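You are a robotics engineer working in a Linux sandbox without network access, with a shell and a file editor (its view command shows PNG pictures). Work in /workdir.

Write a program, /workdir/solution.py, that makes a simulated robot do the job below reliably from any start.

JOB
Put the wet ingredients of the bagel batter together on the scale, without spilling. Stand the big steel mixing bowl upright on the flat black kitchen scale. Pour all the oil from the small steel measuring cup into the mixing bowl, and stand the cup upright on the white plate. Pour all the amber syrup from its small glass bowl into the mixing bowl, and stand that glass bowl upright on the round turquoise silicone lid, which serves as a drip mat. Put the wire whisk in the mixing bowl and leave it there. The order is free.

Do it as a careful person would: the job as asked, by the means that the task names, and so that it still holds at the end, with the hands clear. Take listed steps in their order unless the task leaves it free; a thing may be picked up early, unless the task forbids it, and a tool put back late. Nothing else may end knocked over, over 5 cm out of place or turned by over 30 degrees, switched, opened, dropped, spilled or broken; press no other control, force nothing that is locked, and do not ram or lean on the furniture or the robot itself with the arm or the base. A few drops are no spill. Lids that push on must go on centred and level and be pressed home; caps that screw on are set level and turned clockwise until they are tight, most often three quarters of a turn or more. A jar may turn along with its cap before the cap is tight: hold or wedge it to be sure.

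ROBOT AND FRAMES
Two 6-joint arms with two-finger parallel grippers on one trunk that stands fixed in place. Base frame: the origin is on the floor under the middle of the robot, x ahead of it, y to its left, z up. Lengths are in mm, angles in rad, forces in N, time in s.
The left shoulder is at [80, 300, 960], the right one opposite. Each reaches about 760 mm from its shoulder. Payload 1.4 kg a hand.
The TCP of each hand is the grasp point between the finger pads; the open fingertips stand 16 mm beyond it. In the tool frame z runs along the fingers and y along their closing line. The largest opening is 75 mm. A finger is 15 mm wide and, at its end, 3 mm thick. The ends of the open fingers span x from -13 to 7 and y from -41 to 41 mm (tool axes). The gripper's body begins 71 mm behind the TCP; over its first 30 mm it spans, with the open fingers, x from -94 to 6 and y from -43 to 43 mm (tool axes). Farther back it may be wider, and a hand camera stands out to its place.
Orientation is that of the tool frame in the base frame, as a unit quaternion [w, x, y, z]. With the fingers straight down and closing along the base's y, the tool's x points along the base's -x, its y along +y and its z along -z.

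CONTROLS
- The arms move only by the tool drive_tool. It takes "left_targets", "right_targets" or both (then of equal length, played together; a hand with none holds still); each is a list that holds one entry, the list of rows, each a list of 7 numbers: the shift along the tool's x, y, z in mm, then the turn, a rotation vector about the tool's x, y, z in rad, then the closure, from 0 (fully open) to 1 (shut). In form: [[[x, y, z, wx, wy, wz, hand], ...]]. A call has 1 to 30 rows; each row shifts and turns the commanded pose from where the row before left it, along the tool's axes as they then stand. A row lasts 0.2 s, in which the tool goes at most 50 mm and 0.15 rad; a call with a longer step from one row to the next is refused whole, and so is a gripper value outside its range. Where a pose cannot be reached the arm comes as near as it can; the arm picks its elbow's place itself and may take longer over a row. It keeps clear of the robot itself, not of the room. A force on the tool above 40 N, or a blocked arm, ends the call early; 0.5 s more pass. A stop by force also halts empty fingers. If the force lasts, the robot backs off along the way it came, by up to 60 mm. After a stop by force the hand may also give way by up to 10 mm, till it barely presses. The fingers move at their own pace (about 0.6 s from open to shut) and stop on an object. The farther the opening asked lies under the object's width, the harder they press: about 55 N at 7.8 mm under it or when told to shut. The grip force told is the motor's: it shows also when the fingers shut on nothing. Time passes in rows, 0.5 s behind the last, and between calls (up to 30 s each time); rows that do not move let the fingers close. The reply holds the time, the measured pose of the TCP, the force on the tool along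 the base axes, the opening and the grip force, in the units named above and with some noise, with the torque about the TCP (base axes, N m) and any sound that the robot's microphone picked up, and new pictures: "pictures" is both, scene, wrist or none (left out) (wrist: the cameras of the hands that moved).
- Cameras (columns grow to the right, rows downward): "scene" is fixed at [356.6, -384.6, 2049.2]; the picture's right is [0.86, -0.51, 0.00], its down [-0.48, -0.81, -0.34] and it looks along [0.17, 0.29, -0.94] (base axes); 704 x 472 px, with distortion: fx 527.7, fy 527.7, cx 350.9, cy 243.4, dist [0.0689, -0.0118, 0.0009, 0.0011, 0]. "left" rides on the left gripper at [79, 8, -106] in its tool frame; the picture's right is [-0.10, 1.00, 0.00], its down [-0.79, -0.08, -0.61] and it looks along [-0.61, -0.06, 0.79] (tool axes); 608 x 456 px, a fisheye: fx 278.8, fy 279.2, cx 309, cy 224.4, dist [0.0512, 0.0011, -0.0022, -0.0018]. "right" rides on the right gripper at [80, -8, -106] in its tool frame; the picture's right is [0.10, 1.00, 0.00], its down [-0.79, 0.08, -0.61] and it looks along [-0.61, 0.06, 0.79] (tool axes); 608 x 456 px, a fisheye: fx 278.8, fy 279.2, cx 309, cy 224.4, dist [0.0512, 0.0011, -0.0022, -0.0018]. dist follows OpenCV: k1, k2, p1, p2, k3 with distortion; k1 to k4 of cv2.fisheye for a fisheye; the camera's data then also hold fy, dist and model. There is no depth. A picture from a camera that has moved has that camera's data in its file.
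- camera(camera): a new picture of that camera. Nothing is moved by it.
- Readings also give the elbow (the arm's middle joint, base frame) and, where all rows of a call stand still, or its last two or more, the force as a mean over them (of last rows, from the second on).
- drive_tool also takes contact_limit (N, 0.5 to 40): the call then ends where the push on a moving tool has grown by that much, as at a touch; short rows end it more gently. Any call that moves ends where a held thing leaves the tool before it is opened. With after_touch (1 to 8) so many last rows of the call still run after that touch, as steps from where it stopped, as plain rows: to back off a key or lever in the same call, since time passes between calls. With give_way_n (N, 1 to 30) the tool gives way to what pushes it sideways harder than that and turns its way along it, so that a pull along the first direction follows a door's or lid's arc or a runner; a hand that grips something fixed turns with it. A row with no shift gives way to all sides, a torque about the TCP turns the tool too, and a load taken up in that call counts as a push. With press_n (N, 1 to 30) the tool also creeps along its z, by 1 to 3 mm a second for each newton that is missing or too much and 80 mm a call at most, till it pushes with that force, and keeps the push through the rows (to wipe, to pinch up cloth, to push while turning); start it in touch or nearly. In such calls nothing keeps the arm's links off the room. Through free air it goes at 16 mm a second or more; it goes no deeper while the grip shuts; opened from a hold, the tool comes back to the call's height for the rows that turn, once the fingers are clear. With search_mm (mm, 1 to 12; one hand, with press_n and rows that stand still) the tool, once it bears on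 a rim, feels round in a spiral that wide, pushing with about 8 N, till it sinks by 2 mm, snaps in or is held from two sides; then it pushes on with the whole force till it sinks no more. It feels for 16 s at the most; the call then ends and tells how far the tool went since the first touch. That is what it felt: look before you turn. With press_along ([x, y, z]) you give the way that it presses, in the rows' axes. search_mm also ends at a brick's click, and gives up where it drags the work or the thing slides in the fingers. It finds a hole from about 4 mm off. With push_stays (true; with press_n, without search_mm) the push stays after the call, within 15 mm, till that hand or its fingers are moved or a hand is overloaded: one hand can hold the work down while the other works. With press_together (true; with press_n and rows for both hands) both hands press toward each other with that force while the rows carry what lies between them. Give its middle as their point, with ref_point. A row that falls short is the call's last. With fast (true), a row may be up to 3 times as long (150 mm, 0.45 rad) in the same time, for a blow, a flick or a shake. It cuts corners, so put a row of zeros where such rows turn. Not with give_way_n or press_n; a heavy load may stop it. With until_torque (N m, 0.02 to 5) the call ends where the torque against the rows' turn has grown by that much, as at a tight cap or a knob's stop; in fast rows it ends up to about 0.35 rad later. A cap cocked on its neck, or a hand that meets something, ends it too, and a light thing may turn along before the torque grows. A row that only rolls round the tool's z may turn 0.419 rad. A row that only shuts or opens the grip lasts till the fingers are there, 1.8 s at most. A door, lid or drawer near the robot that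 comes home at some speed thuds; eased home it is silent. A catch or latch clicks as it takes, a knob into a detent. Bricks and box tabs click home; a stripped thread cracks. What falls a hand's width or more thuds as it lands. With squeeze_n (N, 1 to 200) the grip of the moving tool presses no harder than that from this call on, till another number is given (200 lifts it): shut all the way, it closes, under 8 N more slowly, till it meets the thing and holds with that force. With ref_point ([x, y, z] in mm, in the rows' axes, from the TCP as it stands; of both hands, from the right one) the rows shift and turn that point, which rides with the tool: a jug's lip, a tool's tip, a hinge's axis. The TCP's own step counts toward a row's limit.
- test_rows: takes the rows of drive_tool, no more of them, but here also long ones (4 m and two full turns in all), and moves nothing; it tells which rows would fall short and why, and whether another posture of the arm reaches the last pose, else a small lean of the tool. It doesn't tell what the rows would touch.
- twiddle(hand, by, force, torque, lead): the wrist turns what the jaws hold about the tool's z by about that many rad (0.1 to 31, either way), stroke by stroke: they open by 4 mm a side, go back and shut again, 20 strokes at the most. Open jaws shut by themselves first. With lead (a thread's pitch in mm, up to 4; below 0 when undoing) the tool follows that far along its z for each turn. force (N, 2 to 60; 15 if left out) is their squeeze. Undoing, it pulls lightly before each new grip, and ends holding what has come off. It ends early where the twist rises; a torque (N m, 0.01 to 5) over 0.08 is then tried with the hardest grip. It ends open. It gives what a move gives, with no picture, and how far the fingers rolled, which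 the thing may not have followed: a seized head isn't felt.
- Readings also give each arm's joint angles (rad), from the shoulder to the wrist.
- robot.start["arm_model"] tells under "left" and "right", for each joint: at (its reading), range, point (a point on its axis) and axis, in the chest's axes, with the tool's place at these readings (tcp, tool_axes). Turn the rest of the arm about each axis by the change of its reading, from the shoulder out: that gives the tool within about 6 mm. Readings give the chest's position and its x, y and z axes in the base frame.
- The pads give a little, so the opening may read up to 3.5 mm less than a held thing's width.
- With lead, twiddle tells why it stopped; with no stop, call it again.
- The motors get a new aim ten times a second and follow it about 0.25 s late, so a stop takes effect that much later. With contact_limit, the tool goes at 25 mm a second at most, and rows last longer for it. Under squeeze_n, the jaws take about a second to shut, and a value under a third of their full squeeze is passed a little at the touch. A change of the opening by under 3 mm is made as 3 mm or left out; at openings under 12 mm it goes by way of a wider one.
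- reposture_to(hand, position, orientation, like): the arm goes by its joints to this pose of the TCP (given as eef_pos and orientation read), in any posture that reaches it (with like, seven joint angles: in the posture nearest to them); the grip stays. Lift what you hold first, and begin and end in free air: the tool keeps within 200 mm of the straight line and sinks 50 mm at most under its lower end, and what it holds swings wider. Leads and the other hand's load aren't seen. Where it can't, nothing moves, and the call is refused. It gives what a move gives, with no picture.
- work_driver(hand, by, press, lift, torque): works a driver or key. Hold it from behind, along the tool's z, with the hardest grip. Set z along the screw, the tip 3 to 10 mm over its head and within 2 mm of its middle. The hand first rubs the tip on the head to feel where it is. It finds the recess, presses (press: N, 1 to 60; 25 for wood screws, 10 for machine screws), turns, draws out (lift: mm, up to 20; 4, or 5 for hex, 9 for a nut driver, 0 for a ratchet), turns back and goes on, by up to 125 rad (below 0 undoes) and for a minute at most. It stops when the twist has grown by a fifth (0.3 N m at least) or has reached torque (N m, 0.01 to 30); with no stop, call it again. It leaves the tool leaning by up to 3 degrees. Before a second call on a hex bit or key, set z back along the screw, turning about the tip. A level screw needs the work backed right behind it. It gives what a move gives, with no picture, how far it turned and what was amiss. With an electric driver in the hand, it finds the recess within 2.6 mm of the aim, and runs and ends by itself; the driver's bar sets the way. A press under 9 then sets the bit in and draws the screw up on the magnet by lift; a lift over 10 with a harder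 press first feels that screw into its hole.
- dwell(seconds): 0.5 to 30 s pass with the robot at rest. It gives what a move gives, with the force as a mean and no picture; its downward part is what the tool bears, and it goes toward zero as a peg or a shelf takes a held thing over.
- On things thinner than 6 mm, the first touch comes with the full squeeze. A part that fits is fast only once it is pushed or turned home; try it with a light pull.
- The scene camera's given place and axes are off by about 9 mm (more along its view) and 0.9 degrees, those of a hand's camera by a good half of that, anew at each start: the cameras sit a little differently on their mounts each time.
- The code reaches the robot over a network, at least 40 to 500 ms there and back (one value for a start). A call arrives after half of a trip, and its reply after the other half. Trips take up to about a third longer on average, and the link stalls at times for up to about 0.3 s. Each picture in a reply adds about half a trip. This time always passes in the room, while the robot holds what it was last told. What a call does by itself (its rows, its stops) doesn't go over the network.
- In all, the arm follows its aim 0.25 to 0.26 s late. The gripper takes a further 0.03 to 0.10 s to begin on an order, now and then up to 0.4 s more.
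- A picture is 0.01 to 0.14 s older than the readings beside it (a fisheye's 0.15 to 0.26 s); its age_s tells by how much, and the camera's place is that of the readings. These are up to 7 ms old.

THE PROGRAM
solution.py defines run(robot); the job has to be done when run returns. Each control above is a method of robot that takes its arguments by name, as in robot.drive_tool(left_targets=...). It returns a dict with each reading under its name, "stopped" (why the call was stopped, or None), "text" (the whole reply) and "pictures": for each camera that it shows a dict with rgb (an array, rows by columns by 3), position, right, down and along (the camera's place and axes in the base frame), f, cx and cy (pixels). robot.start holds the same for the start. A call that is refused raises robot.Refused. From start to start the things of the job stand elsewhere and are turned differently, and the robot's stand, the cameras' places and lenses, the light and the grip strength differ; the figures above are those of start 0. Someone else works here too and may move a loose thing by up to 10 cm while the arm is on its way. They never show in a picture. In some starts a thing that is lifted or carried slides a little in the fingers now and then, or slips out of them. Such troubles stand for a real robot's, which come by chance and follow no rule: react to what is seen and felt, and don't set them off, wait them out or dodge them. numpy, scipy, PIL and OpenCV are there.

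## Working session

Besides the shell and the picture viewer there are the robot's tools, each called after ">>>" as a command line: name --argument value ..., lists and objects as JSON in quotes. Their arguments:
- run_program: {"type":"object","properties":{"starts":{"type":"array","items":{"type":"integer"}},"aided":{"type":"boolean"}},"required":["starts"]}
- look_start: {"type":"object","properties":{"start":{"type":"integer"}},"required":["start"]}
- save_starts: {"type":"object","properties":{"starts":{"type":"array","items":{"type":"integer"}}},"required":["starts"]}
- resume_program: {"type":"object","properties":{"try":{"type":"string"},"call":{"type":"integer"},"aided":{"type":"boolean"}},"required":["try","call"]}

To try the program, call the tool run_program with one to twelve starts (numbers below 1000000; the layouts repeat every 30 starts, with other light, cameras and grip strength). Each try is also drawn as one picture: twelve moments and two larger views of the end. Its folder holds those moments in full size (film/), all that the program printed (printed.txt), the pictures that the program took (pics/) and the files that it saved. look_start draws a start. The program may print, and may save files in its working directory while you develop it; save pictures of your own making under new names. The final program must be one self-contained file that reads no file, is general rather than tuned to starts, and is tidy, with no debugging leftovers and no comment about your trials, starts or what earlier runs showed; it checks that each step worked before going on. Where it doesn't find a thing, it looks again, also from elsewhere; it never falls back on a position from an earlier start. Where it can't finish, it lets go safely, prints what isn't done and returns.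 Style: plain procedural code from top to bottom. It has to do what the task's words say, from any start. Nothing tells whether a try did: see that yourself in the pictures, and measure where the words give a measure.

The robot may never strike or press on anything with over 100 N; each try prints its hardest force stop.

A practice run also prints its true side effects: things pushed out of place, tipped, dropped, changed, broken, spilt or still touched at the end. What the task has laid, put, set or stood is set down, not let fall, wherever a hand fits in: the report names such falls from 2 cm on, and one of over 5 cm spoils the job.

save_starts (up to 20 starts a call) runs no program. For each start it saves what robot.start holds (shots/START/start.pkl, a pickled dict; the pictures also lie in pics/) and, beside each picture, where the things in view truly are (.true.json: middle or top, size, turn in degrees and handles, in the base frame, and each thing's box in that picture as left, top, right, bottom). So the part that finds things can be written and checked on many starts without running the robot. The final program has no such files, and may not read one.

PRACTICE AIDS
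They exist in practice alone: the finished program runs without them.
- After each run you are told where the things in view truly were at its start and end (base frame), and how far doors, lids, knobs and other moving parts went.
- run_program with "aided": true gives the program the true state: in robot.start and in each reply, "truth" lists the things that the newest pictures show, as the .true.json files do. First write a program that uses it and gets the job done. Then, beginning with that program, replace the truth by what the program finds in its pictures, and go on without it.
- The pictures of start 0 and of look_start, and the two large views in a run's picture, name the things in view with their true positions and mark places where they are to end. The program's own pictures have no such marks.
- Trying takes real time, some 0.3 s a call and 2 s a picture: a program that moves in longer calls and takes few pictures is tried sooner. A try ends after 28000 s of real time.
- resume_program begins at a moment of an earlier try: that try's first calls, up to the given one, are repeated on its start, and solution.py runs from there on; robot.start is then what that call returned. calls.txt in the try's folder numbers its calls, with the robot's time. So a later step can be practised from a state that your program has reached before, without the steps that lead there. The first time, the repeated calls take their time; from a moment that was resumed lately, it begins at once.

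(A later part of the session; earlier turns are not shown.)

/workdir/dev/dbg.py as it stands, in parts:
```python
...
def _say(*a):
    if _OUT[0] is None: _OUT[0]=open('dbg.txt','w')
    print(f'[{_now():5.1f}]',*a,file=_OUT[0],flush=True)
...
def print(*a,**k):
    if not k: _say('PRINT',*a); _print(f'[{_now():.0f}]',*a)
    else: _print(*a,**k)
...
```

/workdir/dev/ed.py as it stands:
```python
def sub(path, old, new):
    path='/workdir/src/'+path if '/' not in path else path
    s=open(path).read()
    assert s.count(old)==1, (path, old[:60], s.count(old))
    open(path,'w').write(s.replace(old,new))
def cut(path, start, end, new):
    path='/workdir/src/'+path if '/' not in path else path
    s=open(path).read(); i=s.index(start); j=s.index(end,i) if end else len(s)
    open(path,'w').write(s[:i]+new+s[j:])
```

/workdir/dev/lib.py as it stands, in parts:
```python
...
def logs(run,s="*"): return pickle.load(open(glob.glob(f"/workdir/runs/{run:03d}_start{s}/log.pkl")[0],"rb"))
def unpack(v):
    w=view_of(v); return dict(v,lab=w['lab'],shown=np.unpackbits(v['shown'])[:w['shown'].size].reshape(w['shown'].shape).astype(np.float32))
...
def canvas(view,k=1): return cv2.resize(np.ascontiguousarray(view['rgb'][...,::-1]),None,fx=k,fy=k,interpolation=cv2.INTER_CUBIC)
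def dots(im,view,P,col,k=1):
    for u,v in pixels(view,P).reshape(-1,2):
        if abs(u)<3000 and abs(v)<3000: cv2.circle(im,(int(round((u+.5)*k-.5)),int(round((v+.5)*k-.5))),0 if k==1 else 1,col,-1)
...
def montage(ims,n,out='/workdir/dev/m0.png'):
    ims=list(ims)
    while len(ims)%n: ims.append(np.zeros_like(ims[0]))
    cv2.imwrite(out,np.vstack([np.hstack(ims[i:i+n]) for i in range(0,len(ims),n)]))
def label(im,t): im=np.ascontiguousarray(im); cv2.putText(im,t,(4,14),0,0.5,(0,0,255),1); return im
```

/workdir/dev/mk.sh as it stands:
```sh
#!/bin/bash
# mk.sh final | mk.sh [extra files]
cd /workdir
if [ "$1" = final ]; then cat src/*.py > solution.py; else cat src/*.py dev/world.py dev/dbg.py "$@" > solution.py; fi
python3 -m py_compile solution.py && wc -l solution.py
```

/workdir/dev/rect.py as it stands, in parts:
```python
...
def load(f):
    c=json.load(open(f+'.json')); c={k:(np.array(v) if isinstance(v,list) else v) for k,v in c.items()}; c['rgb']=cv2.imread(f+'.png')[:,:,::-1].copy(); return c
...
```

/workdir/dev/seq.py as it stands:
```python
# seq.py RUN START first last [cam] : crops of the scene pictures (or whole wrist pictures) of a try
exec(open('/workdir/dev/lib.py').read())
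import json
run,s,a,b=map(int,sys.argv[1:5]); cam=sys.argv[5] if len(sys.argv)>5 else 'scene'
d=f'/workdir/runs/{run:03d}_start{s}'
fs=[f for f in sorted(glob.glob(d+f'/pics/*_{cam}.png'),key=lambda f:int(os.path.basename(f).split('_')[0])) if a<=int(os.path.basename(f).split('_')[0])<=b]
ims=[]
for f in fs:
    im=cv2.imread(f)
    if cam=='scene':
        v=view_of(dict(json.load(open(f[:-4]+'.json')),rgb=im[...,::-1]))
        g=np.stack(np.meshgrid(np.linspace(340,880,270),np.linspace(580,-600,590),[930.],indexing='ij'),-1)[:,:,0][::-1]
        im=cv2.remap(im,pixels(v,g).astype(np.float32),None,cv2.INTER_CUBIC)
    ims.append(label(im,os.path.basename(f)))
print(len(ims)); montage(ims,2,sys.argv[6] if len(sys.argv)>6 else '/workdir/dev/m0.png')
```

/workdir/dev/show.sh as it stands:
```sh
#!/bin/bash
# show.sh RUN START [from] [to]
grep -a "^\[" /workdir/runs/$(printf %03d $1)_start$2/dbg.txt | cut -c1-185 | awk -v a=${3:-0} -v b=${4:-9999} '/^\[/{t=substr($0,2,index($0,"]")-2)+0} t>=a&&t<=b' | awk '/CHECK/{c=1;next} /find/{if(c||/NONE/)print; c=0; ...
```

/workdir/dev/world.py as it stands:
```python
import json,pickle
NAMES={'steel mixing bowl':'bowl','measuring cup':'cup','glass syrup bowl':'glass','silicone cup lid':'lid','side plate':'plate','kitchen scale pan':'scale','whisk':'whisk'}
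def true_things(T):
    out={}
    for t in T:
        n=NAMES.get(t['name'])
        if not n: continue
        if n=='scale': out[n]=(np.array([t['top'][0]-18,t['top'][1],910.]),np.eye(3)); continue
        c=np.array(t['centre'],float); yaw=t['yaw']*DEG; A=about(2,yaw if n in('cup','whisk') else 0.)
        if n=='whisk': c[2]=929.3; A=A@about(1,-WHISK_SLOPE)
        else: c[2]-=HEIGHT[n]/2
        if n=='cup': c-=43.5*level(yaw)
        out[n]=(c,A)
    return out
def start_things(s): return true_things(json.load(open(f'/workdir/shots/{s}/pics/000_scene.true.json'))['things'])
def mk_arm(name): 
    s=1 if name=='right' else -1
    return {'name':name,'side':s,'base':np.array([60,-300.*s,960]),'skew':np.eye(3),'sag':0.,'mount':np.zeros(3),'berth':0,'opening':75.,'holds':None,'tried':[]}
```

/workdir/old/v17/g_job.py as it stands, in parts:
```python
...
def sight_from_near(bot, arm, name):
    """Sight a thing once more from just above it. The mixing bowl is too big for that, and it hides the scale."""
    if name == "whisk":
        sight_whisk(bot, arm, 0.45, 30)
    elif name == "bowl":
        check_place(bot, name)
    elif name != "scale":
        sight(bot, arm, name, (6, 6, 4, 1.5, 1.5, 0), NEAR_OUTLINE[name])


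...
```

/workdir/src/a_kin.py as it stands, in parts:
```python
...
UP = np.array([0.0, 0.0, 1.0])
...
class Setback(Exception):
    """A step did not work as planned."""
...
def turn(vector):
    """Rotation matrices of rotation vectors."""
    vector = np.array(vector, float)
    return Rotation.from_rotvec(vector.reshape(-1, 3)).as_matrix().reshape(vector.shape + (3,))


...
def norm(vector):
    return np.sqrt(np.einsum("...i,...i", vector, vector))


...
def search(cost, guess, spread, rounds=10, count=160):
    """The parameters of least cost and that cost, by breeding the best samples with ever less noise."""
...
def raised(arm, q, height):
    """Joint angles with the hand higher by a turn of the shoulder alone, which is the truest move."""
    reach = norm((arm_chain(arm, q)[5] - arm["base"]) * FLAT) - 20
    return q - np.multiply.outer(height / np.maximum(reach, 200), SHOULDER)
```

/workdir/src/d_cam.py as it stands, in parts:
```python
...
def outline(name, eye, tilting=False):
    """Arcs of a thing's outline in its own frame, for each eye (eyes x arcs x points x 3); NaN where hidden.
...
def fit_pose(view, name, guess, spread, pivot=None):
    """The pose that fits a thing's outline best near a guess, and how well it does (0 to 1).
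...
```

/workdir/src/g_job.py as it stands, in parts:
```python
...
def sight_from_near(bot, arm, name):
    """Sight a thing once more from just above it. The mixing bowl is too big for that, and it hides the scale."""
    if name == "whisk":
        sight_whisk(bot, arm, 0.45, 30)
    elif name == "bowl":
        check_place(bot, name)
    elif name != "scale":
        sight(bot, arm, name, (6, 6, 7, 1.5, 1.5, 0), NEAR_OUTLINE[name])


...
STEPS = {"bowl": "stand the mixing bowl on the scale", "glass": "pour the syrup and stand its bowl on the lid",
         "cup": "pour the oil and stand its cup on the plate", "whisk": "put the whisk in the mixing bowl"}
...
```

>>> run_program --starts '[374,73,361,370,362,250]' --aided true

```text
start 374: the program ran to its end; ended at 545 s after 198 calls; force stops 0; side effects: none; picture: runs/082_start374/film.png
truly, at the start (base frame, mm): steel mixing bowl middle [510.0, -320.0, 972.0], turned -90.0 degrees; kitchen scale pan top [628.0, -60.0, 928.0], turned -90.0 degrees; measuring cup middle [732.0, 160.0, 936.0], turned 0.0 degrees; side plate middle [477.0, 322.0, 920.0], turned 76.0 degrees; glass syrup bowl middle [723.0, -257.0, 935.0], turned -20.0 degrees; silicone cup lid middle [708.0, -388.0, 920.0], turned -1.0 degrees; whisk middle [440.0, -50.0, 937.0], turned 90.0 degrees; baking unit top drawer middle [609.0, 250.0, 723.0], slid to 0.0 (shut 0.0, open 380.0)
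truly, at the end (base frame, mm): steel mixing bowl middle [628.0, -57.0, 990.0], turned -107.0 degrees; kitchen scale pan top [628.0, -60.0, 928.0], turned -90.0 degrees; measuring cup middle [495.0, 286.0, 942.0], turned -65.0 degrees; side plate middle [477.0, 322.0, 920.0], turned 77.0 degrees; glass syrup bowl middle [704.0, -392.0, 955.0], turned -32.0 degrees; silicone cup lid middle [708.0, -388.0, 920.0], turned -1.0 degrees; whisk middle [620.0, -114.0, 1024.0], turned 94.0 degrees
truly, parts that move: baking unit top drawer slides from 0 (shut) to 380 (open) mm: 0 at the start, 0 to 0 on the way, 0 at the end; kitchen scale tare button slides from 0 (shut) to 2 (open) mm: -0 at the start, -0 to -0 on the way, -0 at the end
[545] All four steps are done.

start 73: the program ran to its end; ended at 549 s after 193 calls; force stops 0; side effects: none; picture: runs/082_start73/film.png
truly, at the start (base frame, mm): steel mixing bowl middle [512.0, -244.0, 972.0], turned 90.0 degrees; kitchen scale pan top [628.0, 40.0, 928.0], turned -90.0 degrees; measuring cup middle [732.0, 260.0, 936.0], turned 0.0 degrees; side plate middle [538.0, 332.0, 920.0], turned -90.0 degrees; glass syrup bowl middle [717.0, -110.0, 935.0], turned -101.0 degrees; silicone cup lid middle [729.0, -273.0, 920.0], turned 171.0 degrees; whisk middle [440.0, 50.0, 937.0], turned 90.0 degrees; baking unit top drawer middle [609.0, 350.0, 723.0], slid to 0.0 (shut 0.0, open 380.0); bowl cupboard drawer middle [609.0, -275.0, 734.0], slid to 0.0 (shut 0.0, open 380.0); kitchen scale tare button middle [524.0, -15.0, 929.0], slid to -0.0 (shut 0.0, open 2.0); kitchen scale middle [610.0, 40.0, 919.0], turned -90.0 degrees
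truly, at the end (base frame, mm): steel mixing bowl middle [632.0, 41.0, 990.0], turned -171.0 degrees; kitchen scale pan top [628.0, 40.0, 928.0], turned -90.0 degrees; measuring cup middle [582.0, 330.0, 942.0], turned -4.0 degrees; side plate middle [538.0, 332.0, 920.0], turned -90.0 degrees; glass syrup bowl middle [725.0, -277.0, 955.0], turned -133.0 degrees; silicone cup lid middle [729.0, -273.0, 920.0], turned 171.0 degrees; whisk middle [621.0, -15.0, 1025.0], turned 94.0 degrees
truly, parts that move: baking unit top drawer slides from 0 (shut) to 380 (open) mm: 0 at the start, 0 to 0 on the way, 0 at the end; bowl cupboard drawer slides from 0 (shut) to 380 (open) mm: 0 at the start, 0 to 0 on the way, 0 at the end; kitchen scale tare button slides from 0 (shut) to 2 (open) mm: -0 at the start, -0 to -0 on the way, -0 at the end
[549] All four steps are done.

start 361: the program ran to its end; ended at 723 s after 255 calls; force stops 0; side effects: none; picture: runs/082_start361/film.png
truly, at the start (base frame, mm): steel mixing bowl middle [485.0, -458.0, 972.0], turned -5.0 degrees; kitchen scale pan top [628.0, -160.0, 928.0], turned -90.0 degrees; measuring cup middle [732.0, 60.0, 936.0], turned 0.0 degrees; side plate middle [506.0, 142.0, 920.0], turned -172.0 degrees; glass syrup bowl middle [796.0, -257.0, 935.0], turned -153.0 degrees; silicone cup lid middle [734.0, -445.0, 920.0], turned -4.0 degrees; whisk middle [440.0, -150.0, 937.0], turned 90.0 degrees; baking unit top drawer middle [609.0, 150.0, 723.0], slid to 0.0 (shut 0.0, open 380.0); bowl cupboard drawer middle [609.0, -475.0, 734.0], slid to 0.0 (shut 0.0, open 380.0)
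truly, at the end (base frame, mm): steel mixing bowl middle [640.0, -155.0, 990.0], turned 60.0 degrees; kitchen scale pan top [628.0, -160.0, 928.0], turned -90.0 degrees; measuring cup middle [548.0, 134.0, 942.0], turned -9.0 degrees; side plate middle [506.0, 142.0, 920.0], turned -172.0 degrees; glass syrup bowl middle [731.0, -447.0, 955.0], turned 169.0 degrees; silicone cup lid middle [738.0, -446.0, 920.0], turned -4.0 degrees; whisk middle [611.0, -108.0, 1024.0], turned -56.0 degrees
truly, parts that move: baking unit top drawer slides from 0 (shut) to 380 (open) mm: 0 at the start, 0 to 0 on the way, 0 at the end; bowl cupboard drawer slides from 0 (shut) to 380 (open) mm: 0 at the start, 0 to 0 on the way, 0 at the end; kitchen scale tare button slides from 0 (shut) to 2 (open) mm: -0 at the start, -0 to -0 on the way, -0 at the end
[723] All four steps are done.

start 370: the program ran to its end; ended at 726 s after 234 calls; force stops 0; side effects: none; picture: runs/082_start370/film.png
truly, at the start (base frame, mm): steel mixing bowl middle [510.0, -420.0, 972.0], turned -90.0 degrees; kitchen scale pan top [628.0, -160.0, 928.0], turned -90.0 degrees; measuring cup middle [732.0, 60.0, 936.0], turned 0.0 degrees; side plate middle [458.0, 202.0, 920.0], turned -83.0 degrees; glass syrup bowl middle [808.0, -283.0, 935.0], turned -8.0 degrees; silicone cup lid middle [713.0, -436.0, 920.0], turned 94.0 degrees; whisk middle [440.0, -150.0, 937.0], turned 90.0 degrees; baking unit top drawer middle [609.0, 150.0, 723.0], slid to 0.0 (shut 0.0, open 380.0); bowl cupboard drawer middle [609.0, -475.0, 734.0], slid to 0.0 (shut 0.0, open 380.0)
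truly, at the end (base frame, mm): steel mixing bowl middle [623.0, -155.0, 990.0], turned -95.0 degrees; kitchen scale pan top [628.0, -160.0, 928.0], turned -90.0 degrees; measuring cup middle [493.0, 224.0, 942.0], turned 38.0 degrees; side plate middle [458.0, 202.0, 920.0], turned -83.0 degrees; glass syrup bowl middle [711.0, -438.0, 955.0], turned -48.0 degrees; silicone cup lid middle [715.0, -436.0, 920.0], turned 94.0 degrees; whisk middle [592.0, -109.0, 1025.0], turned -64.0 degrees
truly, parts that move: baking unit top drawer slides from 0 (shut) to 380 (open) mm: 0 at the start, 0 to 0 on the way, 0 at the end; bowl cupboard drawer slides from 0 (shut) to 380 (open) mm: 0 at the start, 0 to 0 on the way, 0 at the end; kitchen scale tare button slides from 0 (shut) to 2 (open) mm: -0 at the start, -0 to -0 on the way, -0 at the end
[725] All four steps are done.

start 362: the program ran to its end; ended at 565 s after 197 calls; force stops 0; side effects: none; picture: runs/082_start362/film.png
truly, at the start (base frame, mm): steel mixing bowl middle [510.0, -420.0, 972.0], turned -90.0 degrees; kitchen scale pan top [628.0, -160.0, 928.0], turned -90.0 degrees; measuring cup middle [732.0, 60.0, 936.0], turned 0.0 degrees; side plate middle [485.0, 237.0, 920.0], turned 40.0 degrees; glass syrup bowl middle [775.0, -283.0, 935.0], turned -1.0 degrees; silicone cup lid middle [720.0, -468.0, 920.0], turned -180.0 degrees; whisk middle [440.0, -150.0, 937.0], turned 90.0 degrees; baking unit top drawer middle [609.0, 150.0, 723.0], slid to 0.0 (shut 0.0, open 380.0); bowl cupboard drawer middle [609.0, -475.0, 734.0], slid to 0.0 (shut 0.0, open 380.0)
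truly, at the end (base frame, mm): steel mixing bowl middle [629.0, -157.0, 990.0], turned -87.0 degrees; kitchen scale pan top [628.0, -160.0, 928.0], turned -90.0 degrees; measuring cup middle [501.0, 202.0, 942.0], turned -73.0 degrees; side plate middle [485.0, 237.0, 920.0], turned 39.0 degrees; glass syrup bowl middle [715.0, -469.0, 955.0], turned -21.0 degrees; silicone cup lid middle [723.0, -469.0, 920.0], turned -180.0 degrees; whisk middle [628.0, -212.0, 1023.0], turned 85.0 degrees
truly, parts that move: baking unit top drawer slides from 0 (shut) to 380 (open) mm: 0 at the start, 0 to 0 on the way, 0 at the end; bowl cupboard drawer slides from 0 (shut) to 380 (open) mm: 0 at the start, 0 to 0 on the way, 0 at the end; kitchen scale tare button slides from 0 (shut) to 2 (open) mm: -0 at the start, -0 to -0 on the way, -0 at the end
[564] All four steps are done.

start 250: the program ran to its end; ended at 860 s after 285 calls; force stops 0; side effects: none; picture: runs/082_start250/film.png
truly, at the start (base frame, mm): steel mixing bowl middle [510.0, -420.0, 972.0], turned -90.0 degrees; kitchen scale pan top [628.0, -160.0, 928.0], turned -90.0 degrees; measuring cup middle [732.0, 60.0, 936.0], turned 0.0 degrees; side plate middle [458.0, 202.0, 920.0], turned -83.0 degrees; glass syrup bowl middle [808.0, -283.0, 935.0], turned -8.0 degrees; silicone cup lid middle [713.0, -436.0, 920.0], turned 94.0 degrees; whisk middle [440.0, -150.0, 937.0], turned 90.0 degrees; baking unit top drawer middle [609.0, 150.0, 723.0], slid to 0.0 (shut 0.0, open 380.0); bowl cupboard drawer middle [609.0, -475.0, 734.0], slid to 0.0 (shut 0.0, open 380.0)
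truly, at the end (base frame, mm): steel mixing bowl middle [639.0, -156.0, 990.0], turned 173.0 degrees; kitchen scale pan top [628.0, -160.0, 928.0], turned -90.0 degrees; measuring cup middle [504.0, 203.0, 942.0], turned 14.0 degrees; side plate middle [458.0, 202.0, 920.0], turned -83.0 degrees; glass syrup bowl middle [703.0, -436.0, 955.0], turned -40.0 degrees; silicone cup lid middle [714.0, -436.0, 920.0], turned 94.0 degrees; whisk middle [614.0, -108.0, 1024.0], turned -63.0 degrees
truly, parts that move: baking unit top drawer slides from 0 (shut) to 380 (open) mm: 0 at the start, 0 to 0 on the way, 0 at the end; bowl cupboard drawer slides from 0 (shut) to 380 (open) mm: 0 at the start, 0 to 0 on the way, 0 at the end; kitchen scale tare button slides from 0 (shut) to 2 (open) mm: -0 at the start, -0 to -0 on the way, -0 at the end
[570] Setback: the fingers missed the cup
[859] All four steps are done.
```

```bash
cd /workdir && dev/mk.sh final; grep -a "hold bowl" runs/082*/dbg.txt | cut -c6-200 | sed "s/dbg.txt//; s/err before/eb/; s/'foot_top_z.*//; s/{'yaw[^,]*,//"; dev/show.sh 82 250 520 680 | cut -c1-170
```

```text
1477 solution.py
082_start250/:[122.7]   hold bowl 0.65 w 12.7 d 25 change [-10. -31.  -2.] [ 5. -1. -7.] eb [-11.  13. -23.] after [ 6. -7. -5.] tilt 3->6  'tilt': 9, 
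082_start250/:[131.2]   hold bowl 0.68 w 12.7 d 25 change [-3. -4.  1.] [ 1. -1. -1.] eb [ 6.  1. -6.] after [10. -0. -2.] tilt 6->7  'tilt': 7, 
082_start250/:[223.3]   hold bowl 0.65 w 6.0 d 24 change [ 0.  8. -0.] [-1. -0.  1.] eb [-2. -3.  2.] after [-3.  4.  4.] tilt 3->1  'tilt': 2, 
082_start250/:[234.2]   hold bowl 0.65 w 6.0 d 23 change [ 10.  -7. -14.] [ 1.  2. -1.] eb [13. -3.  5.] after [ 4. 12.  0.] tilt 7->4  'tilt': 6, 
082_start250/:[470.5]   hold bowl 0.63 w 7.9 d 24 change [3. 1. 1.] [ 2.  3. -1.] eb [-4.  1.  7.] after [-3.  3.  4.] tilt 3->6  'tilt': 6, 
082_start250/:[482.2]   hold bowl 0.62 w 7.9 d 23 change [ -4. -15.   1.] [ 1.  2. -1.] eb [9. 6. 4.] after [ 4. -7.  0.] tilt 6->4  'tilt': 7, 
082_start361/:[ 85.5]   hold bowl 0.61 w 6.8 d 26 change [ 4. 12. -1.] [-1. -1.  1.] eb [-3.  7. -1.] after [ 7. 15. -0.] tilt 3->2  'tilt': 3, 
082_start361/:[ 92.4]   hold bowl 0.61 w 6.8 d 26 change [-2. -3.  1.] [ 0.  0. -0.] eb [15. 15.  3.] after [13. 12.  3.] tilt 7->7  'tilt': 6, 
082_start361/:[428.5]   hold bowl 0.63 w 6.1 d 25 change [-2. 14.  0.] [-1.  1.  1.] eb [ 4.  5. 11.] after [11. 18.  8.] tilt 3->5  'tilt': 7, 
082_start361/:[438.3]   hold bowl 0.63 w 6.1 d 25 change [-5. -9.  1.] [ 1.  1. -3.] eb [ 6. 11.  5.] after [13.  7. 12.] tilt 5->6  'tilt': 4, 
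082_start362/:[ 93.2]   hold bowl 0.66 w 6.5 d 25 change [ 2. 10.  1.] [-1. -1.  1.] eb [ 4. -3.  5.] after [2. 7. 6.] tilt 5->4  'tilt': 6, 
082_start362/:[102.2]   hold bowl 0.66 w 6.5 d 24 change [ 7. -9. -4.] [ 2.  1. -2.] eb [ 6. 10.  6.] after [ 1.  2. -0.] tilt 6->6  'tilt': 6, 
082_start370/:[ 95.5]   hold bowl 0.50 w 12.8 d 26 change [-13.  32.  -2.] [-7. -3.  8.] eb [ -7. -17. -22.] after [ 3.  8. -1.] tilt 4->8  'tilt': 8, 
082_start370/:[105.5]   hold bowl 0.50 w 12.8 d 26 change [-1. -2.  3.] [ 0. -1. -0.] eb [ 0. -3.  1.] after [ 3. -5. -0.] tilt 6->6  'tilt': 6, 
082_start370/:[376.8]   hold bowl 0.58 w 7.9 d 23 change [ 3. -0.  4.] [ 2.  1. -2.] eb [-3. -1.  8.] after [-0. -0.  3.] tilt 3->6  'tilt': 6, 
082_start370/:[393.0]   hold bowl 0.59 w 7.9 d 24 change [ 1. -2. -0.] [-0. -2. -1.] eb [11.  6.  4.] after [9. 4. 2.] tilt 7->8  'tilt': 7, 
082_start374/:[ 85.2]   hold bowl 0.59 w 7.8 d 24 change [-3. -3.  5.] [-1. -3. -1.] eb [-2. -8.  7.] after [ 5. -9.  5.] tilt 5->8  'tilt': 8, 
082_start374/:[ 94.0]   hold bowl 0.62 w 7.8 d 23 change [  4. -18.   2.] [ 4.  3. -4.] eb [ 3.  2. 11.] after [  2. -13.   0.] tilt 5->6  'tilt': 3, 
082_start73/:[ 90.2]   hold bowl 0.65 w 14.9 d 25 change [-11. -36. -18.] [  7.   0. -11.] eb [  6.  32. -28.] after [-11.   6.  -1.] tilt 6->8  'tilt': 7, 
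082_start73/:[103.0]   hold bowl 0.65 w 14.9 d 24 change [10. 24.  8.] [-5.  1.  7.] eb [ 5.  6. 24.] after [-16.  10.   7.] tilt 5->4  'tilt': 5, 
[534.8]   find radi cup match 1.00 edge 0.48 at [689.  52. 910.] err [ 0. -8.  0.] moved [-1.  0.  0.]
[536.6]   sight cup 0.46 shift [0. 7. 0.] skew [-1.2 -1.6 -0.1] sag 0.8 err [ 1. -1.  0.]
[548.0]   settle 1 calls, off [1.1 1.8 3.1] 0.8 deg
[548.0]   find radi cup match 0.63 NONE
[550.0]   sight cup 0.51 shift [ 1. -1.  0.] skew [-0.8 -2.2 -0.5] sag 20.6 err [ 2. -2.  0.]
[557.6]   settle 3 calls, off [ 1.1  1.3 -0.2] 0.3 deg
[565.3]   lower 5 calls, left -0.9 lag 7.7
[567.5] LET_GO right call 184
[567.5]   width 0.0
[570.0] PRINT Setback: the fingers missed the cup
[580.0]   ** TRUE MOVE cup [ 30. -10.   0.] to [719.  50. 910.] {'yaw': 8.0, 'tilt': 0, : [910.0, 962.0]}
[580.0] TAKE cup call 189
[580.0] GRIP cup 38.5 left -1 [-93.  29.   7.   1.]
[605.8]   find radi cup match 1.00 edge 0.47 at [720.  49. 910.] err [ 1. -1.  0.] moved [-0. -0.  0.]
[607.6]   sight cup 0.50 shift [-3.  2.  0.] skew [-0.2 -2.3  1.8] sag 0.7 err [-2.  1.  0.]
[615.1]   settle 1 calls, off [ 0.9 -1.2 -0.6] 0.2 deg
[615.1]   find radi cup match 0.52 NONE
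[617.0]   sight cup 0.42 shift [3. 4. 0.] skew [-0.3 -0.8  1.1] sag -2.4 err [1. 5. 0.]
[625.4]   settle 4 calls, off [-0.5 -0.4  1.8] 0.2 deg
[630.3]   lower 3 calls, left -1.7 lag 3.7
[636.5]   hold cup 0.57 w 5.8 d 14 change [-3. -3.  4.] [ 1. -8. -2.] eb [5. 1. 4.] after [10. -2.  5.] tilt 2->6 {'yaw': -4.0, 'tilt': 1, : [955.0, 1011.0]}
[636.5] POUR left call 207
[636.5]   pour plan off 80
[649.1]   settle 1 calls, off [-0.2 -0.7 -5.6] 0.5 deg
[649.1]   find radi bowl match 0.84 edge 0.66 at [ 641. -152.  928.] err [1. 4. 0.] moved [-1.  1.  0.]
```

```bash
cd /workdir && for s in 361 362 370; do echo == $s; dev/show.sh 82 $s | grep -A14 "TAKE cup" | grep -v settle | cut -c1-170; done; grep -a -n camera runs/073_start370/calls.txt | tr '\n' ' '; ls runs/073_start370/pics | grep png | tr '\n' ' '
```

```text
== 361
[459.1] TAKE cup call 164
[459.1] GRIP cup 55.6 left -1 [-86.  38.   8.   1.]
[487.3]   find radi cup match 0.98 edge 0.41 at [702.  66. 910.] err [13.  6.  0.] moved [ 3. -5.  0.]
[489.0]   sight cup 0.49 shift [-10.  -9.   0.] skew [-0.1 -2.4  1.5] sag 0.3 err [-0.  3.  0.]
[497.9]   find radi cup match 0.73 NONE
[499.8]   sight cup 0.44 shift [ 3. -3.  0.] skew [-0.2 -2.   1.6] sag -2.1 err [ 2. -1.  0.]
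[510.5]   lower 4 calls, left -5.1 lag 2.4
[517.2]   hold cup 0.52 w 5.4 d 11 change [9. 3. 4.] [-2.  1.  3.] eb [ 8. -2.  5.] after [ 5.  1. -5.] tilt 1->5 {'yaw': -21.0, 'tilt': 3, : [957.0, 1015.0]}
[517.2] POUR left call 181
[517.2]   pour plan off 81
[528.7]   find radi bowl match 0.56 edge 0.65 at [ 644. -156.  928.] err [ 3. -2.  0.] moved [-0. -0.  0.]
[562.5] PUT left call 191
== 362
[305.0] TAKE cup call 101
[305.0] GRIP cup 30.2 left -1 [-99.  37.   2.   4.]
[336.8]   find radi cup match 0.55 NONE
[338.5]   sight cup 0.47 shift [5. 2. 0.] skew [ 0.6 -2.2  0. ] sag 1.4 err [-4.  1.  0.]
[346.4]   find radi cup match 0.29 NONE
[348.2]   sight cup 0.46 shift [2. 3. 0.] skew [ 1.  -1.7 -0.9] sag -2.7 err [-1.  5.  0.]
[367.2]   lower 4 calls, left -0.1 lag 6.4
[373.0]   hold cup 0.57 w 5.4 d 10 change [-0. -5.  4.] [ 1. -1. -1.] eb [6. 4. 2.] after [10. -1. -0.] tilt 1->1 {'yaw': -12.0, 'tilt': 2, : [962.0, 1017.0]}
[373.0] POUR left call 125
[373.0]   pour plan off 65
[385.5]   find radi bowl match 0.68 edge 0.66 at [ 635. -148.  928.] err [5. 8. 0.] moved [ 0. -0.  0.]
[418.7] PUT left call 135
== 370
[416.9] TAKE cup call 136
[416.9] GRIP cup 26.8 left -1 [-96.  36.   1.   4.]
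[449.4]   find radi cup match 1.00 edge 0.52 at [684.  69. 910.] err [-4.  9.  0.] moved [ 0. -0.  0.]
[451.9]   sight cup 0.49 shift [ 5. -9.  0.] skew [-1.1 -3.8  2.4] sag 5.1 err [ 1. -0.  0.]
[461.3]   find radi cup match 0.75 NONE
[463.8]   sight cup 0.46 shift [-2.  5.  0.] skew [-1.7 -1.5  2.3] sag -2.0 err [-2.  5.  0.]
[481.9]   lower 4 calls, left 0.4 lag 10.6
[488.9]   hold cup 0.59 w 5.0 d 11 change [ 0. -1.  3.] [ 0. -4. -0.] eb [3. 4. 0.] after [ 5.  3. -2.] tilt 2->2 {'yaw': -16.0, 'tilt': 2, : [960.0, 1017.0]}
[488.9] POUR left call 157
[488.9]   pour plan off 71
[500.4]   find radi bowl match 0.67 edge 0.63 at [ 622. -153.  928.] err [-1.  2.  0.] moved [ 0. -0.  0.]
[536.2] PUT left call 166
11:11 21.7 s camera 12:12 27.4 s camera 15:15 55.9 s camera 18:18 69.0 s camera 28:28 90.2 s camera 29:29 91.1 s camera 33:33 102.0 s camera 44:44 124.6 s camera 47:47 145.9 s camera 54:54 162.5 s camera 65:65 188.7 s camera 68:68 199.4 s camera 75:75 249.3 s camera 77:77 256.4 s camera 83:83 269.8 s camera 96:96 297.9 s camera 99:99 314.7 s camera 102:102 328.3 s camera 118:118 358.6 s camera 119:119 359.6 s camera 124:124 376.9 s camera 139:139 407.5 s camera 142:142 434.1 s camera 146:146 446.5 s camera 160:160 479.8 s camera 163:163 506.4 s camera 168:168 519.9 s camera 188:188 560.8 s camera 191:191 583.8 s camera 195:195 594.7 s camera 204:204 618.0 s camera 207:207 639.9 s camera 211:211 651.2 s camera 222:222 676.9 s camera 225:225 686.9 s camera 232:232 722.3 s camera 234:234 730.8 s camera 239:239 743.3 s camera 251:251 769.9 s camera 271:271 826.2 s camera 276:276 840.2 s camera 291:291 875.0 s camera 000_left.png 000_right.png 000_scene.png 004_left.png 010_right.png 014_scene.png 015_scene.png 020_scene.png 021_right.png 024_scene.png 035_right.png 036_scene.png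 037_scene.png 041_right.png 042_scene.png 056_scene.png 060_scene.png 061_right.png 068_scene.png 069_right.png 080_right.png 081_scene.png 085_scene.png 094_scene.png 096_scene.png 097_right.png 098_right.png 102_scene.png 103_right.png 104_right.png 116_scene.png 120_scene.png 121_right.png 123_scene.png 139_right.png 140_scene.png 141_scene.png 145_right.png 146_scene.png 162_scene.png 166_scene.png 167_right.png 170_scene.png 171_right.png 185_scene.png 189_scene.png 190_left.png 194_scene.png 195_left.png 215_scene.png 218_scene.png 219_left.png 222_scene.png 223_left.png 231_scene.png 234_scene.png 235_left.png 238_scene.png 239_left.png 248_left.png 249_scene.png 252_scene.png 259_scene.png 261_scene.png 262_left.png 263_left.png 266_scene.png 267_left.png 268_left.png 278_scene.png 281_right.png 284_right.png 291_right.png 299_scene.png 300_right.png 304_scene.png 319_scene.png 
```

```bash
cd /workdir && python3 - <<'EOF'
import glob,re,numpy as np,collections
rows=[]
for f in sorted(glob.glob('runs/0[3-8]*/dbg.txt')):
    if int(f[5:8])<39: continue
    cur=None
    for l in open(f,errors='ignore'):
        m=re.search(r'\[ *([\d.]+)\] (TAKE (\w+)|PUT)',l)
        if m: cur=[f[5:-8],m.group(1),m.group(3) or 'put',[],'']; rows.append(cur)
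        if not cur: continue
        m=re.search(r'sight (\w+) ([\d.]+) shift \[(.*?)\] skew \[(.*?)\] sag (\S+) err \[(.*?)\]',l)
        if m: cur[3].append((m.group(1),float(m.group(2)),float(m.group(5)),m.group(3),m.group(6)))
        m=re.search(r'hold (cup|glass) \S+ w \S+ d (\d+)',l)
        if m and not cur[4]: cur[4]='d'+m.group(2)
        if 'Setback' in l and not cur[4]: cur[4]=l.strip()[-40:]
S=collections.defaultdict(list)
for r in rows:
    if len(r[3])>=2:
        a,b=r[3][:2]; S[a[0]].append((b[2]-a[2],a[2],b[2],b[1],r[0],r[1],r[4]))
for k,v in S.items():
    a=np.array([x[:3] for x in v]); print(k,len(v),'change pct',np.percentile(a[:,0],[0,5,25,50,75,95,100]).round(),'far',np.percentile(a[:,1],[0,5,50,95,100]).round(),'near',np.percentile(a[:,2],[0,5,50,95,100]).round())
    for x in v:
        if abs(x[0])>8 or not x[-1].startswith('d'): print('   ',round(x[0]),x[1:])
EOF
python3 dev/seq.py 73 370 189 240 left
```

```text
glass 55 change pct [-7. -4. -2.  1.  2.  6.  8.] far [-14.  -7.   2.  19.  22.] near [-13. -10.   3.  24.  26.]
lid 55 change pct [-1.  0.  1.  2.  2.  4.  4.] far [-16. -14.  -4.  16.  18.] near [-14. -13.  -1.  18.  21.]
cup 54 change pct [-7. -5. -4. -2.  0.  6. 20.] far [-10.  -6.   4.  12.  17.] near [-14. -10.   2.  16.  21.]
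    8 (7.6, 15.8, 0.42, '039_start66', '303.6', 'd11')
    20 (0.8, 20.6, 0.51, '082_start250', '505.1', 'RINT Setback: the fingers missed the cup')
plate 53 change pct [-7. -5. -2. -0.  1.  3.  4.] far [-10.  -9.   3.  13.  15.] near [-14. -11.   3.  15.  15.]
6
```

View /workdir/dev/m0.png

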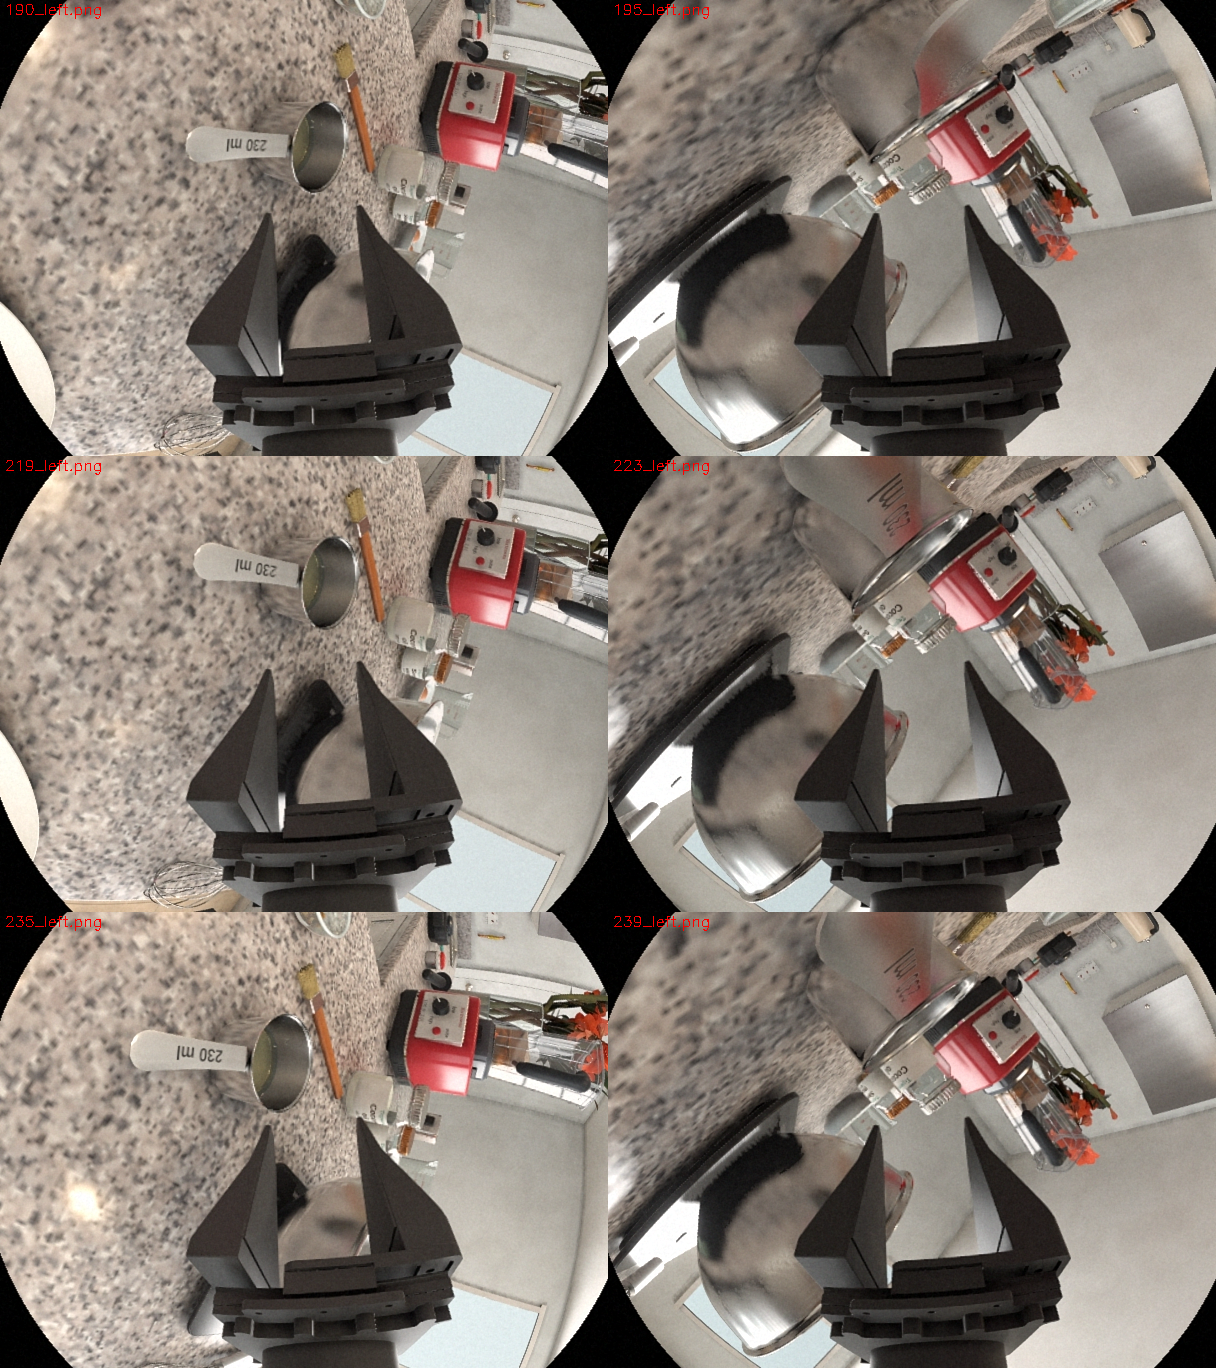

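```bash
cd /workdir && cat > dev/t97.py <<'EOF'
exec(open('/workdir/dev/lib.py').read())
ims=[]
for e in logs(82,250):
    if e['kind']=='fit' and e['name']=='cup' and 530<e['t']<620:
        v=unpack(e['view']); im=canvas(v)
        for (a,A),c in ((e['guess'],(0,0,255)),(e['pose'],(0,255,0))): dots(im,v,outline('cup',(A.T@(v['position']-a))[None])@A.T+a,c)
        ims.append(label(im,f"{e['t']:.0f} {e['score']:.2f} {(e['pose'][0]-e['guess'][0]).round()}"))
montage(ims,2)
EOF
python3 dev/t97.py; dev/show.sh 82 250 500 530
```

```text
[505.1]   ** TRUE MOVE bowl [ 26.  17. -57.] to [ 640. -156.  928.] {'yaw': 175.0, 'tilt': 0, : [928.0, 1053.0]}
[505.1] TAKE cup call 166
[505.1] GRIP cup 36.7 right -1 [-47.  26.  13.   1.]
```

View /workdir/dev/m0.png

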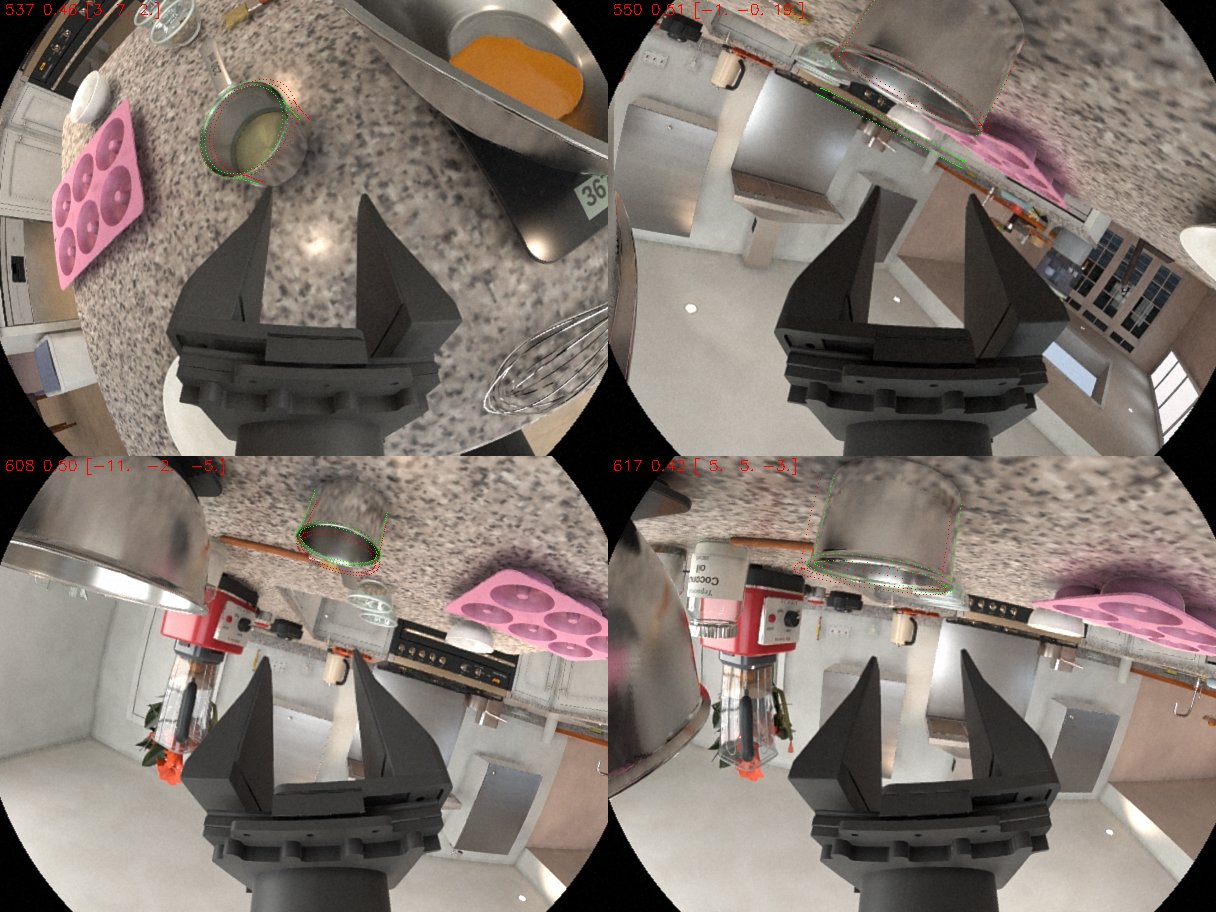

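```bash
cd /workdir && cat > dev/t98.py <<'EOF'
exec(open('/workdir/dev/lib.py').read())
from multiprocessing import Pool
def one(d):
    out=[]
    for e in pickle.load(open(d,'rb')):
        if e['kind']=='fit' and e['name'] in('cup','glass') and tuple(e['spread'])==(6,6,7,1.5,1.5,0):
            v=unpack(e['view']); r=[]
            for p,c in ((e['pose'],e['score']),fit_pose(v,e['name'],e['guess'],(6,6,4,1.5,1.5,0),e['pivot'])):
                R=turn(np.cross(p[1][:,2],UP)); r.append(np.r_[e['pivot']+R@(p[0]-e['pivot'])-e['guess'][0],c])
            out.append((d.split('/')[3],e['name'],r[0],r[1]))
    return out
if __name__=='__main__':
    ds=[d for d in sorted(glob.glob('/workdir/runs/0[4-8]*/log.pkl')) if int(d.split('/')[3][:3])>=44]
    R=sum(Pool(2).map(one,ds),[]); print(len(R))
    D=np.array([r[3]-r[2] for r in R]); print('median diff',np.median(np.abs(D),0))
    for r in R:
        if norm((r[3]-r[2])[:3])>2.5: print(r[0],r[1],r[2][:3],round(r[2][3],2),'->',r[3][:3],round(r[3][3],2))
EOF
time OMP_NUM_THREADS=1 python3 dev/t98.py
```

```text
94
median diff [0.1 0.1 0.  0. ]
044_start73 cup [-2.7 -0.9 -4.2] 0.43 -> [ 2.1  1.9 -3.2] 0.43
047_start251 cup [-3.4  2.3 -6.2] 0.42 -> [-1.4  0.7 -5.3] 0.42
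048_start253 glass [-0.9 -0.1  8. ] 0.49 -> [1.4 1.6 7.4] 0.49
082_start250 cup [ 0.6 -0.5 19.8] 0.51 -> [-0.1 -3.7  2.6] 0.46
real	2m24.660s
user	4m20.684s
sys	0m19.090s
```

```bash
cd /workdir && grep -n "(6, 6, [47], 1.5, 1.5, 0)" src/*.py; python3 - <<'EOF'
exec(open('dev/ed.py').read())
s=open('/workdir/src/g_job.py').read()
if '(6, 6, 7, 1.5, 1.5, 0)' in s: sub('g_job.py','(6, 6, 7, 1.5, 1.5, 0)','(6, 6, 4, 1.5, 1.5, 0)')
EOF
dev/mk.sh final; mkdir -p old/v23 && cp src/*.py old/v23/ && cp solution.py old/final_v23.py; diff old/final_v22.py solution.py; python3 -m pyflakes solution.py 2>&1 | head; ls runs | tail -8
```

```text
src/g_job.py:109:        sight(bot, arm, name, (6, 6, 7, 1.5, 1.5, 0), NEAR_OUTLINE[name])
1477 solution.py
399a400,404
> def held_up(bot, arm):
>     """How far the hand stays above its command."""
>     return hand_pose(bot, arm)[0][2] - tool_pose(arm, arm["aim"])[0][2]
> 
> 
401c406
<     """Move the command on, past the joints' friction, until the soft arm reads the goal."""
---
>     """Move the command on, past the joints' friction, until the soft arm reads the goal or bears on something."""
409a415,416
>             if held_up(bot, arm) > 22:
>                 return
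421c428
<         if before < height + 1 or stalled > (push if sinking else push + 30):
---
>         if before < height + 1 or stalled > (push if sinking else push + 30) or held_up(bot, arm) > 35:
573,574c580,584
< def outline(name, eye):
<     """Arcs of a thing's outline in its own frame, for each eye (eyes x arcs x points x 3); NaN where hidden."""
---
> def outline(name, eye, tilting=False):
>     """Arcs of a thing's outline in its own frame, for each eye (eyes x arcs x points x 3); NaN where hidden.
> 
>     Where its tilt is sought, the mixing bowl's floor counts too.
>     """
587,588c597
<     if name not in FLANK or eye[0, 2] > 600:
<         return np.concatenate([rim - aside] + [rim + aside] * (name in FLANK), 1)
---
>     arcs = [rim - aside] + [rim + aside] * (name in FLANK)
594a604,608
>     if name == "bowl" and tilting and not beside:
>         floor = 54.5 * outward + 9 * UP
>         arcs.append(np.where(past_rim(floor) < radius - width, floor, np.nan))
>     if name not in FLANK or eye[0, 2] > 600:
>         return np.concatenate(arcs, 1)
601,605c615
<     arcs = [rim - aside, rim + aside, np.where(past_rim(flanks) > radius, flanks, np.nan)]
<     if name == "bowl" and not beside:
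<         floor = 54.5 * outward + 9 * UP
<         arcs.append(np.where(past_rim(floor) < radius - width, floor, np.nan))
<     return np.concatenate(arcs, 1)
---
>     return np.concatenate(arcs + [np.where(past_rim(flanks) > radius, flanks, np.nan)], 1)
645c655,656
<         return outline(name, apply(inverse(axes), view["position"] - at)) @ inverse(axes)[:, None] + at[:, None, None]
---
>         eye = apply(inverse(axes), view["position"] - at)
>         return outline(name, eye, spread[3] > 0) @ inverse(axes)[:, None] + at[:, None, None]
1097c1108
< HOLD_SPREAD = {"bowl": (5, 5, 10, 9, 9, 0), "cup": (4, 4, 5, 7, 7, 0), "glass": (3, 3, 4, 5, 5, 0)}
---
> HOLD_SPREAD = {"bowl": (10, 10, 0, 7, 7, 0), "cup": (4, 4, 5, 7, 7, 0), "glass": (3, 3, 4, 5, 5, 0)}
1197c1208
<         sight(bot, arm, name, (6, 6, 7, 1.5, 1.5, 0), NEAR_OUTLINE[name])
---
>         sight(bot, arm, name, (6, 6, 4, 1.5, 1.5, 0), NEAR_OUTLINE[name])
1215c1226
<     """Correct a vessel's hold from pictures, since it may turn or slide between the fingers."""
---
>     """Correct a vessel's hold from a picture, since it may turn or slide between the fingers. The mixing bowl shows best from above."""
1220c1231
<     view, tool = hand_view(bot, arm), hand_pose(bot, arm)
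---
>     view, tool = scene_view(bot) if name == "bowl" else hand_view(bot, arm), hand_pose(bot, arm)
1222,1223d1232
<     if name == "bowl":
<         pose, clarity = fit_pose(scene_view(bot), name, pose, (12, 12, 0, 0, 0, 0))
1251a1261,1267
> def touch_down(bot, arm, height):
>     """Lower the held thing until the TCP is at this height or it bears, give its weight over and let go."""
>     lower(bot, arm, height, 6)
>     follow(bot, arm, raised(arm, joints(bot, arm), -16), 0.25)
>     let_go(bot, arm)
> 
> 
1253c1269
<     """From above these joint angles, lower the held thing, give its weight over and let go."""
---
>     """From above these joint angles, set the held thing down."""
1260,1262c1276
<     lower(bot, arm, tool_pose(arm, q)[0][2], 6)
<     follow(bot, arm, raised(arm, joints(bot, arm), -16), 0.25)
<     let_go(bot, arm)
---
>     touch_down(bot, arm, tool_pose(arm, q)[0][2])
1312c1326
<     arm["taken from"] = things.pop(name)
---
>     arm["taken from"], arm["set-backs"] = things.pop(name), 0
1372a1387,1397
> def set_back(bot, arm):
>     """Set the held thing back where it was taken or, when that has failed twice, down right where it is."""
>     arm["set-backs"] += 1
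>     if arm["set-backs"] > 2:
>         touch_down(bot, arm, COUNTER)
>     else:
>         back = plan_aloft(bot["things"], arm, arm["taken from"], 0)
>         hover(bot, arm, back)
>         set_down(bot, arm, back)
> 
> 
1377,1379c1402
<             back = plan_aloft(bot["things"], arm, arm["taken from"], 0)
<             hover(bot, arm, back)
<             set_down(bot, arm, back)
---
>             set_back(bot, arm)
python3.13: No module named pyflakes
080_start374
081_start374
082_start250
082_start361
082_start362
082_start370
082_start374
082_start73
```

```bash
cd /workdir && cat > dev/p7.py <<'EOF'


# ======== probe: the first delivery and set-back fail, the second has a wrong hold
for _k in ('glass','cup','whisk'): STEPS.pop(_k)
_n={'fail':5,'wrong':1}
_hover=hover
def hover(bot,arm,q):
    if arm['holds'] and _n['fail']:
        _n['fail']-=1; raise Setback('probe: no way')
    _hover(bot,arm,q)
_set_down=set_down
def set_down(bot,arm,q):
    if _n['wrong']:
        _n['wrong']=0; q=raised(arm,q,-45); _say('PROBE wrong height')
    _set_down(bot,arm,q)
EOF
dev/mk.sh dev/p7.py
```

```text
1608 solution.py
```

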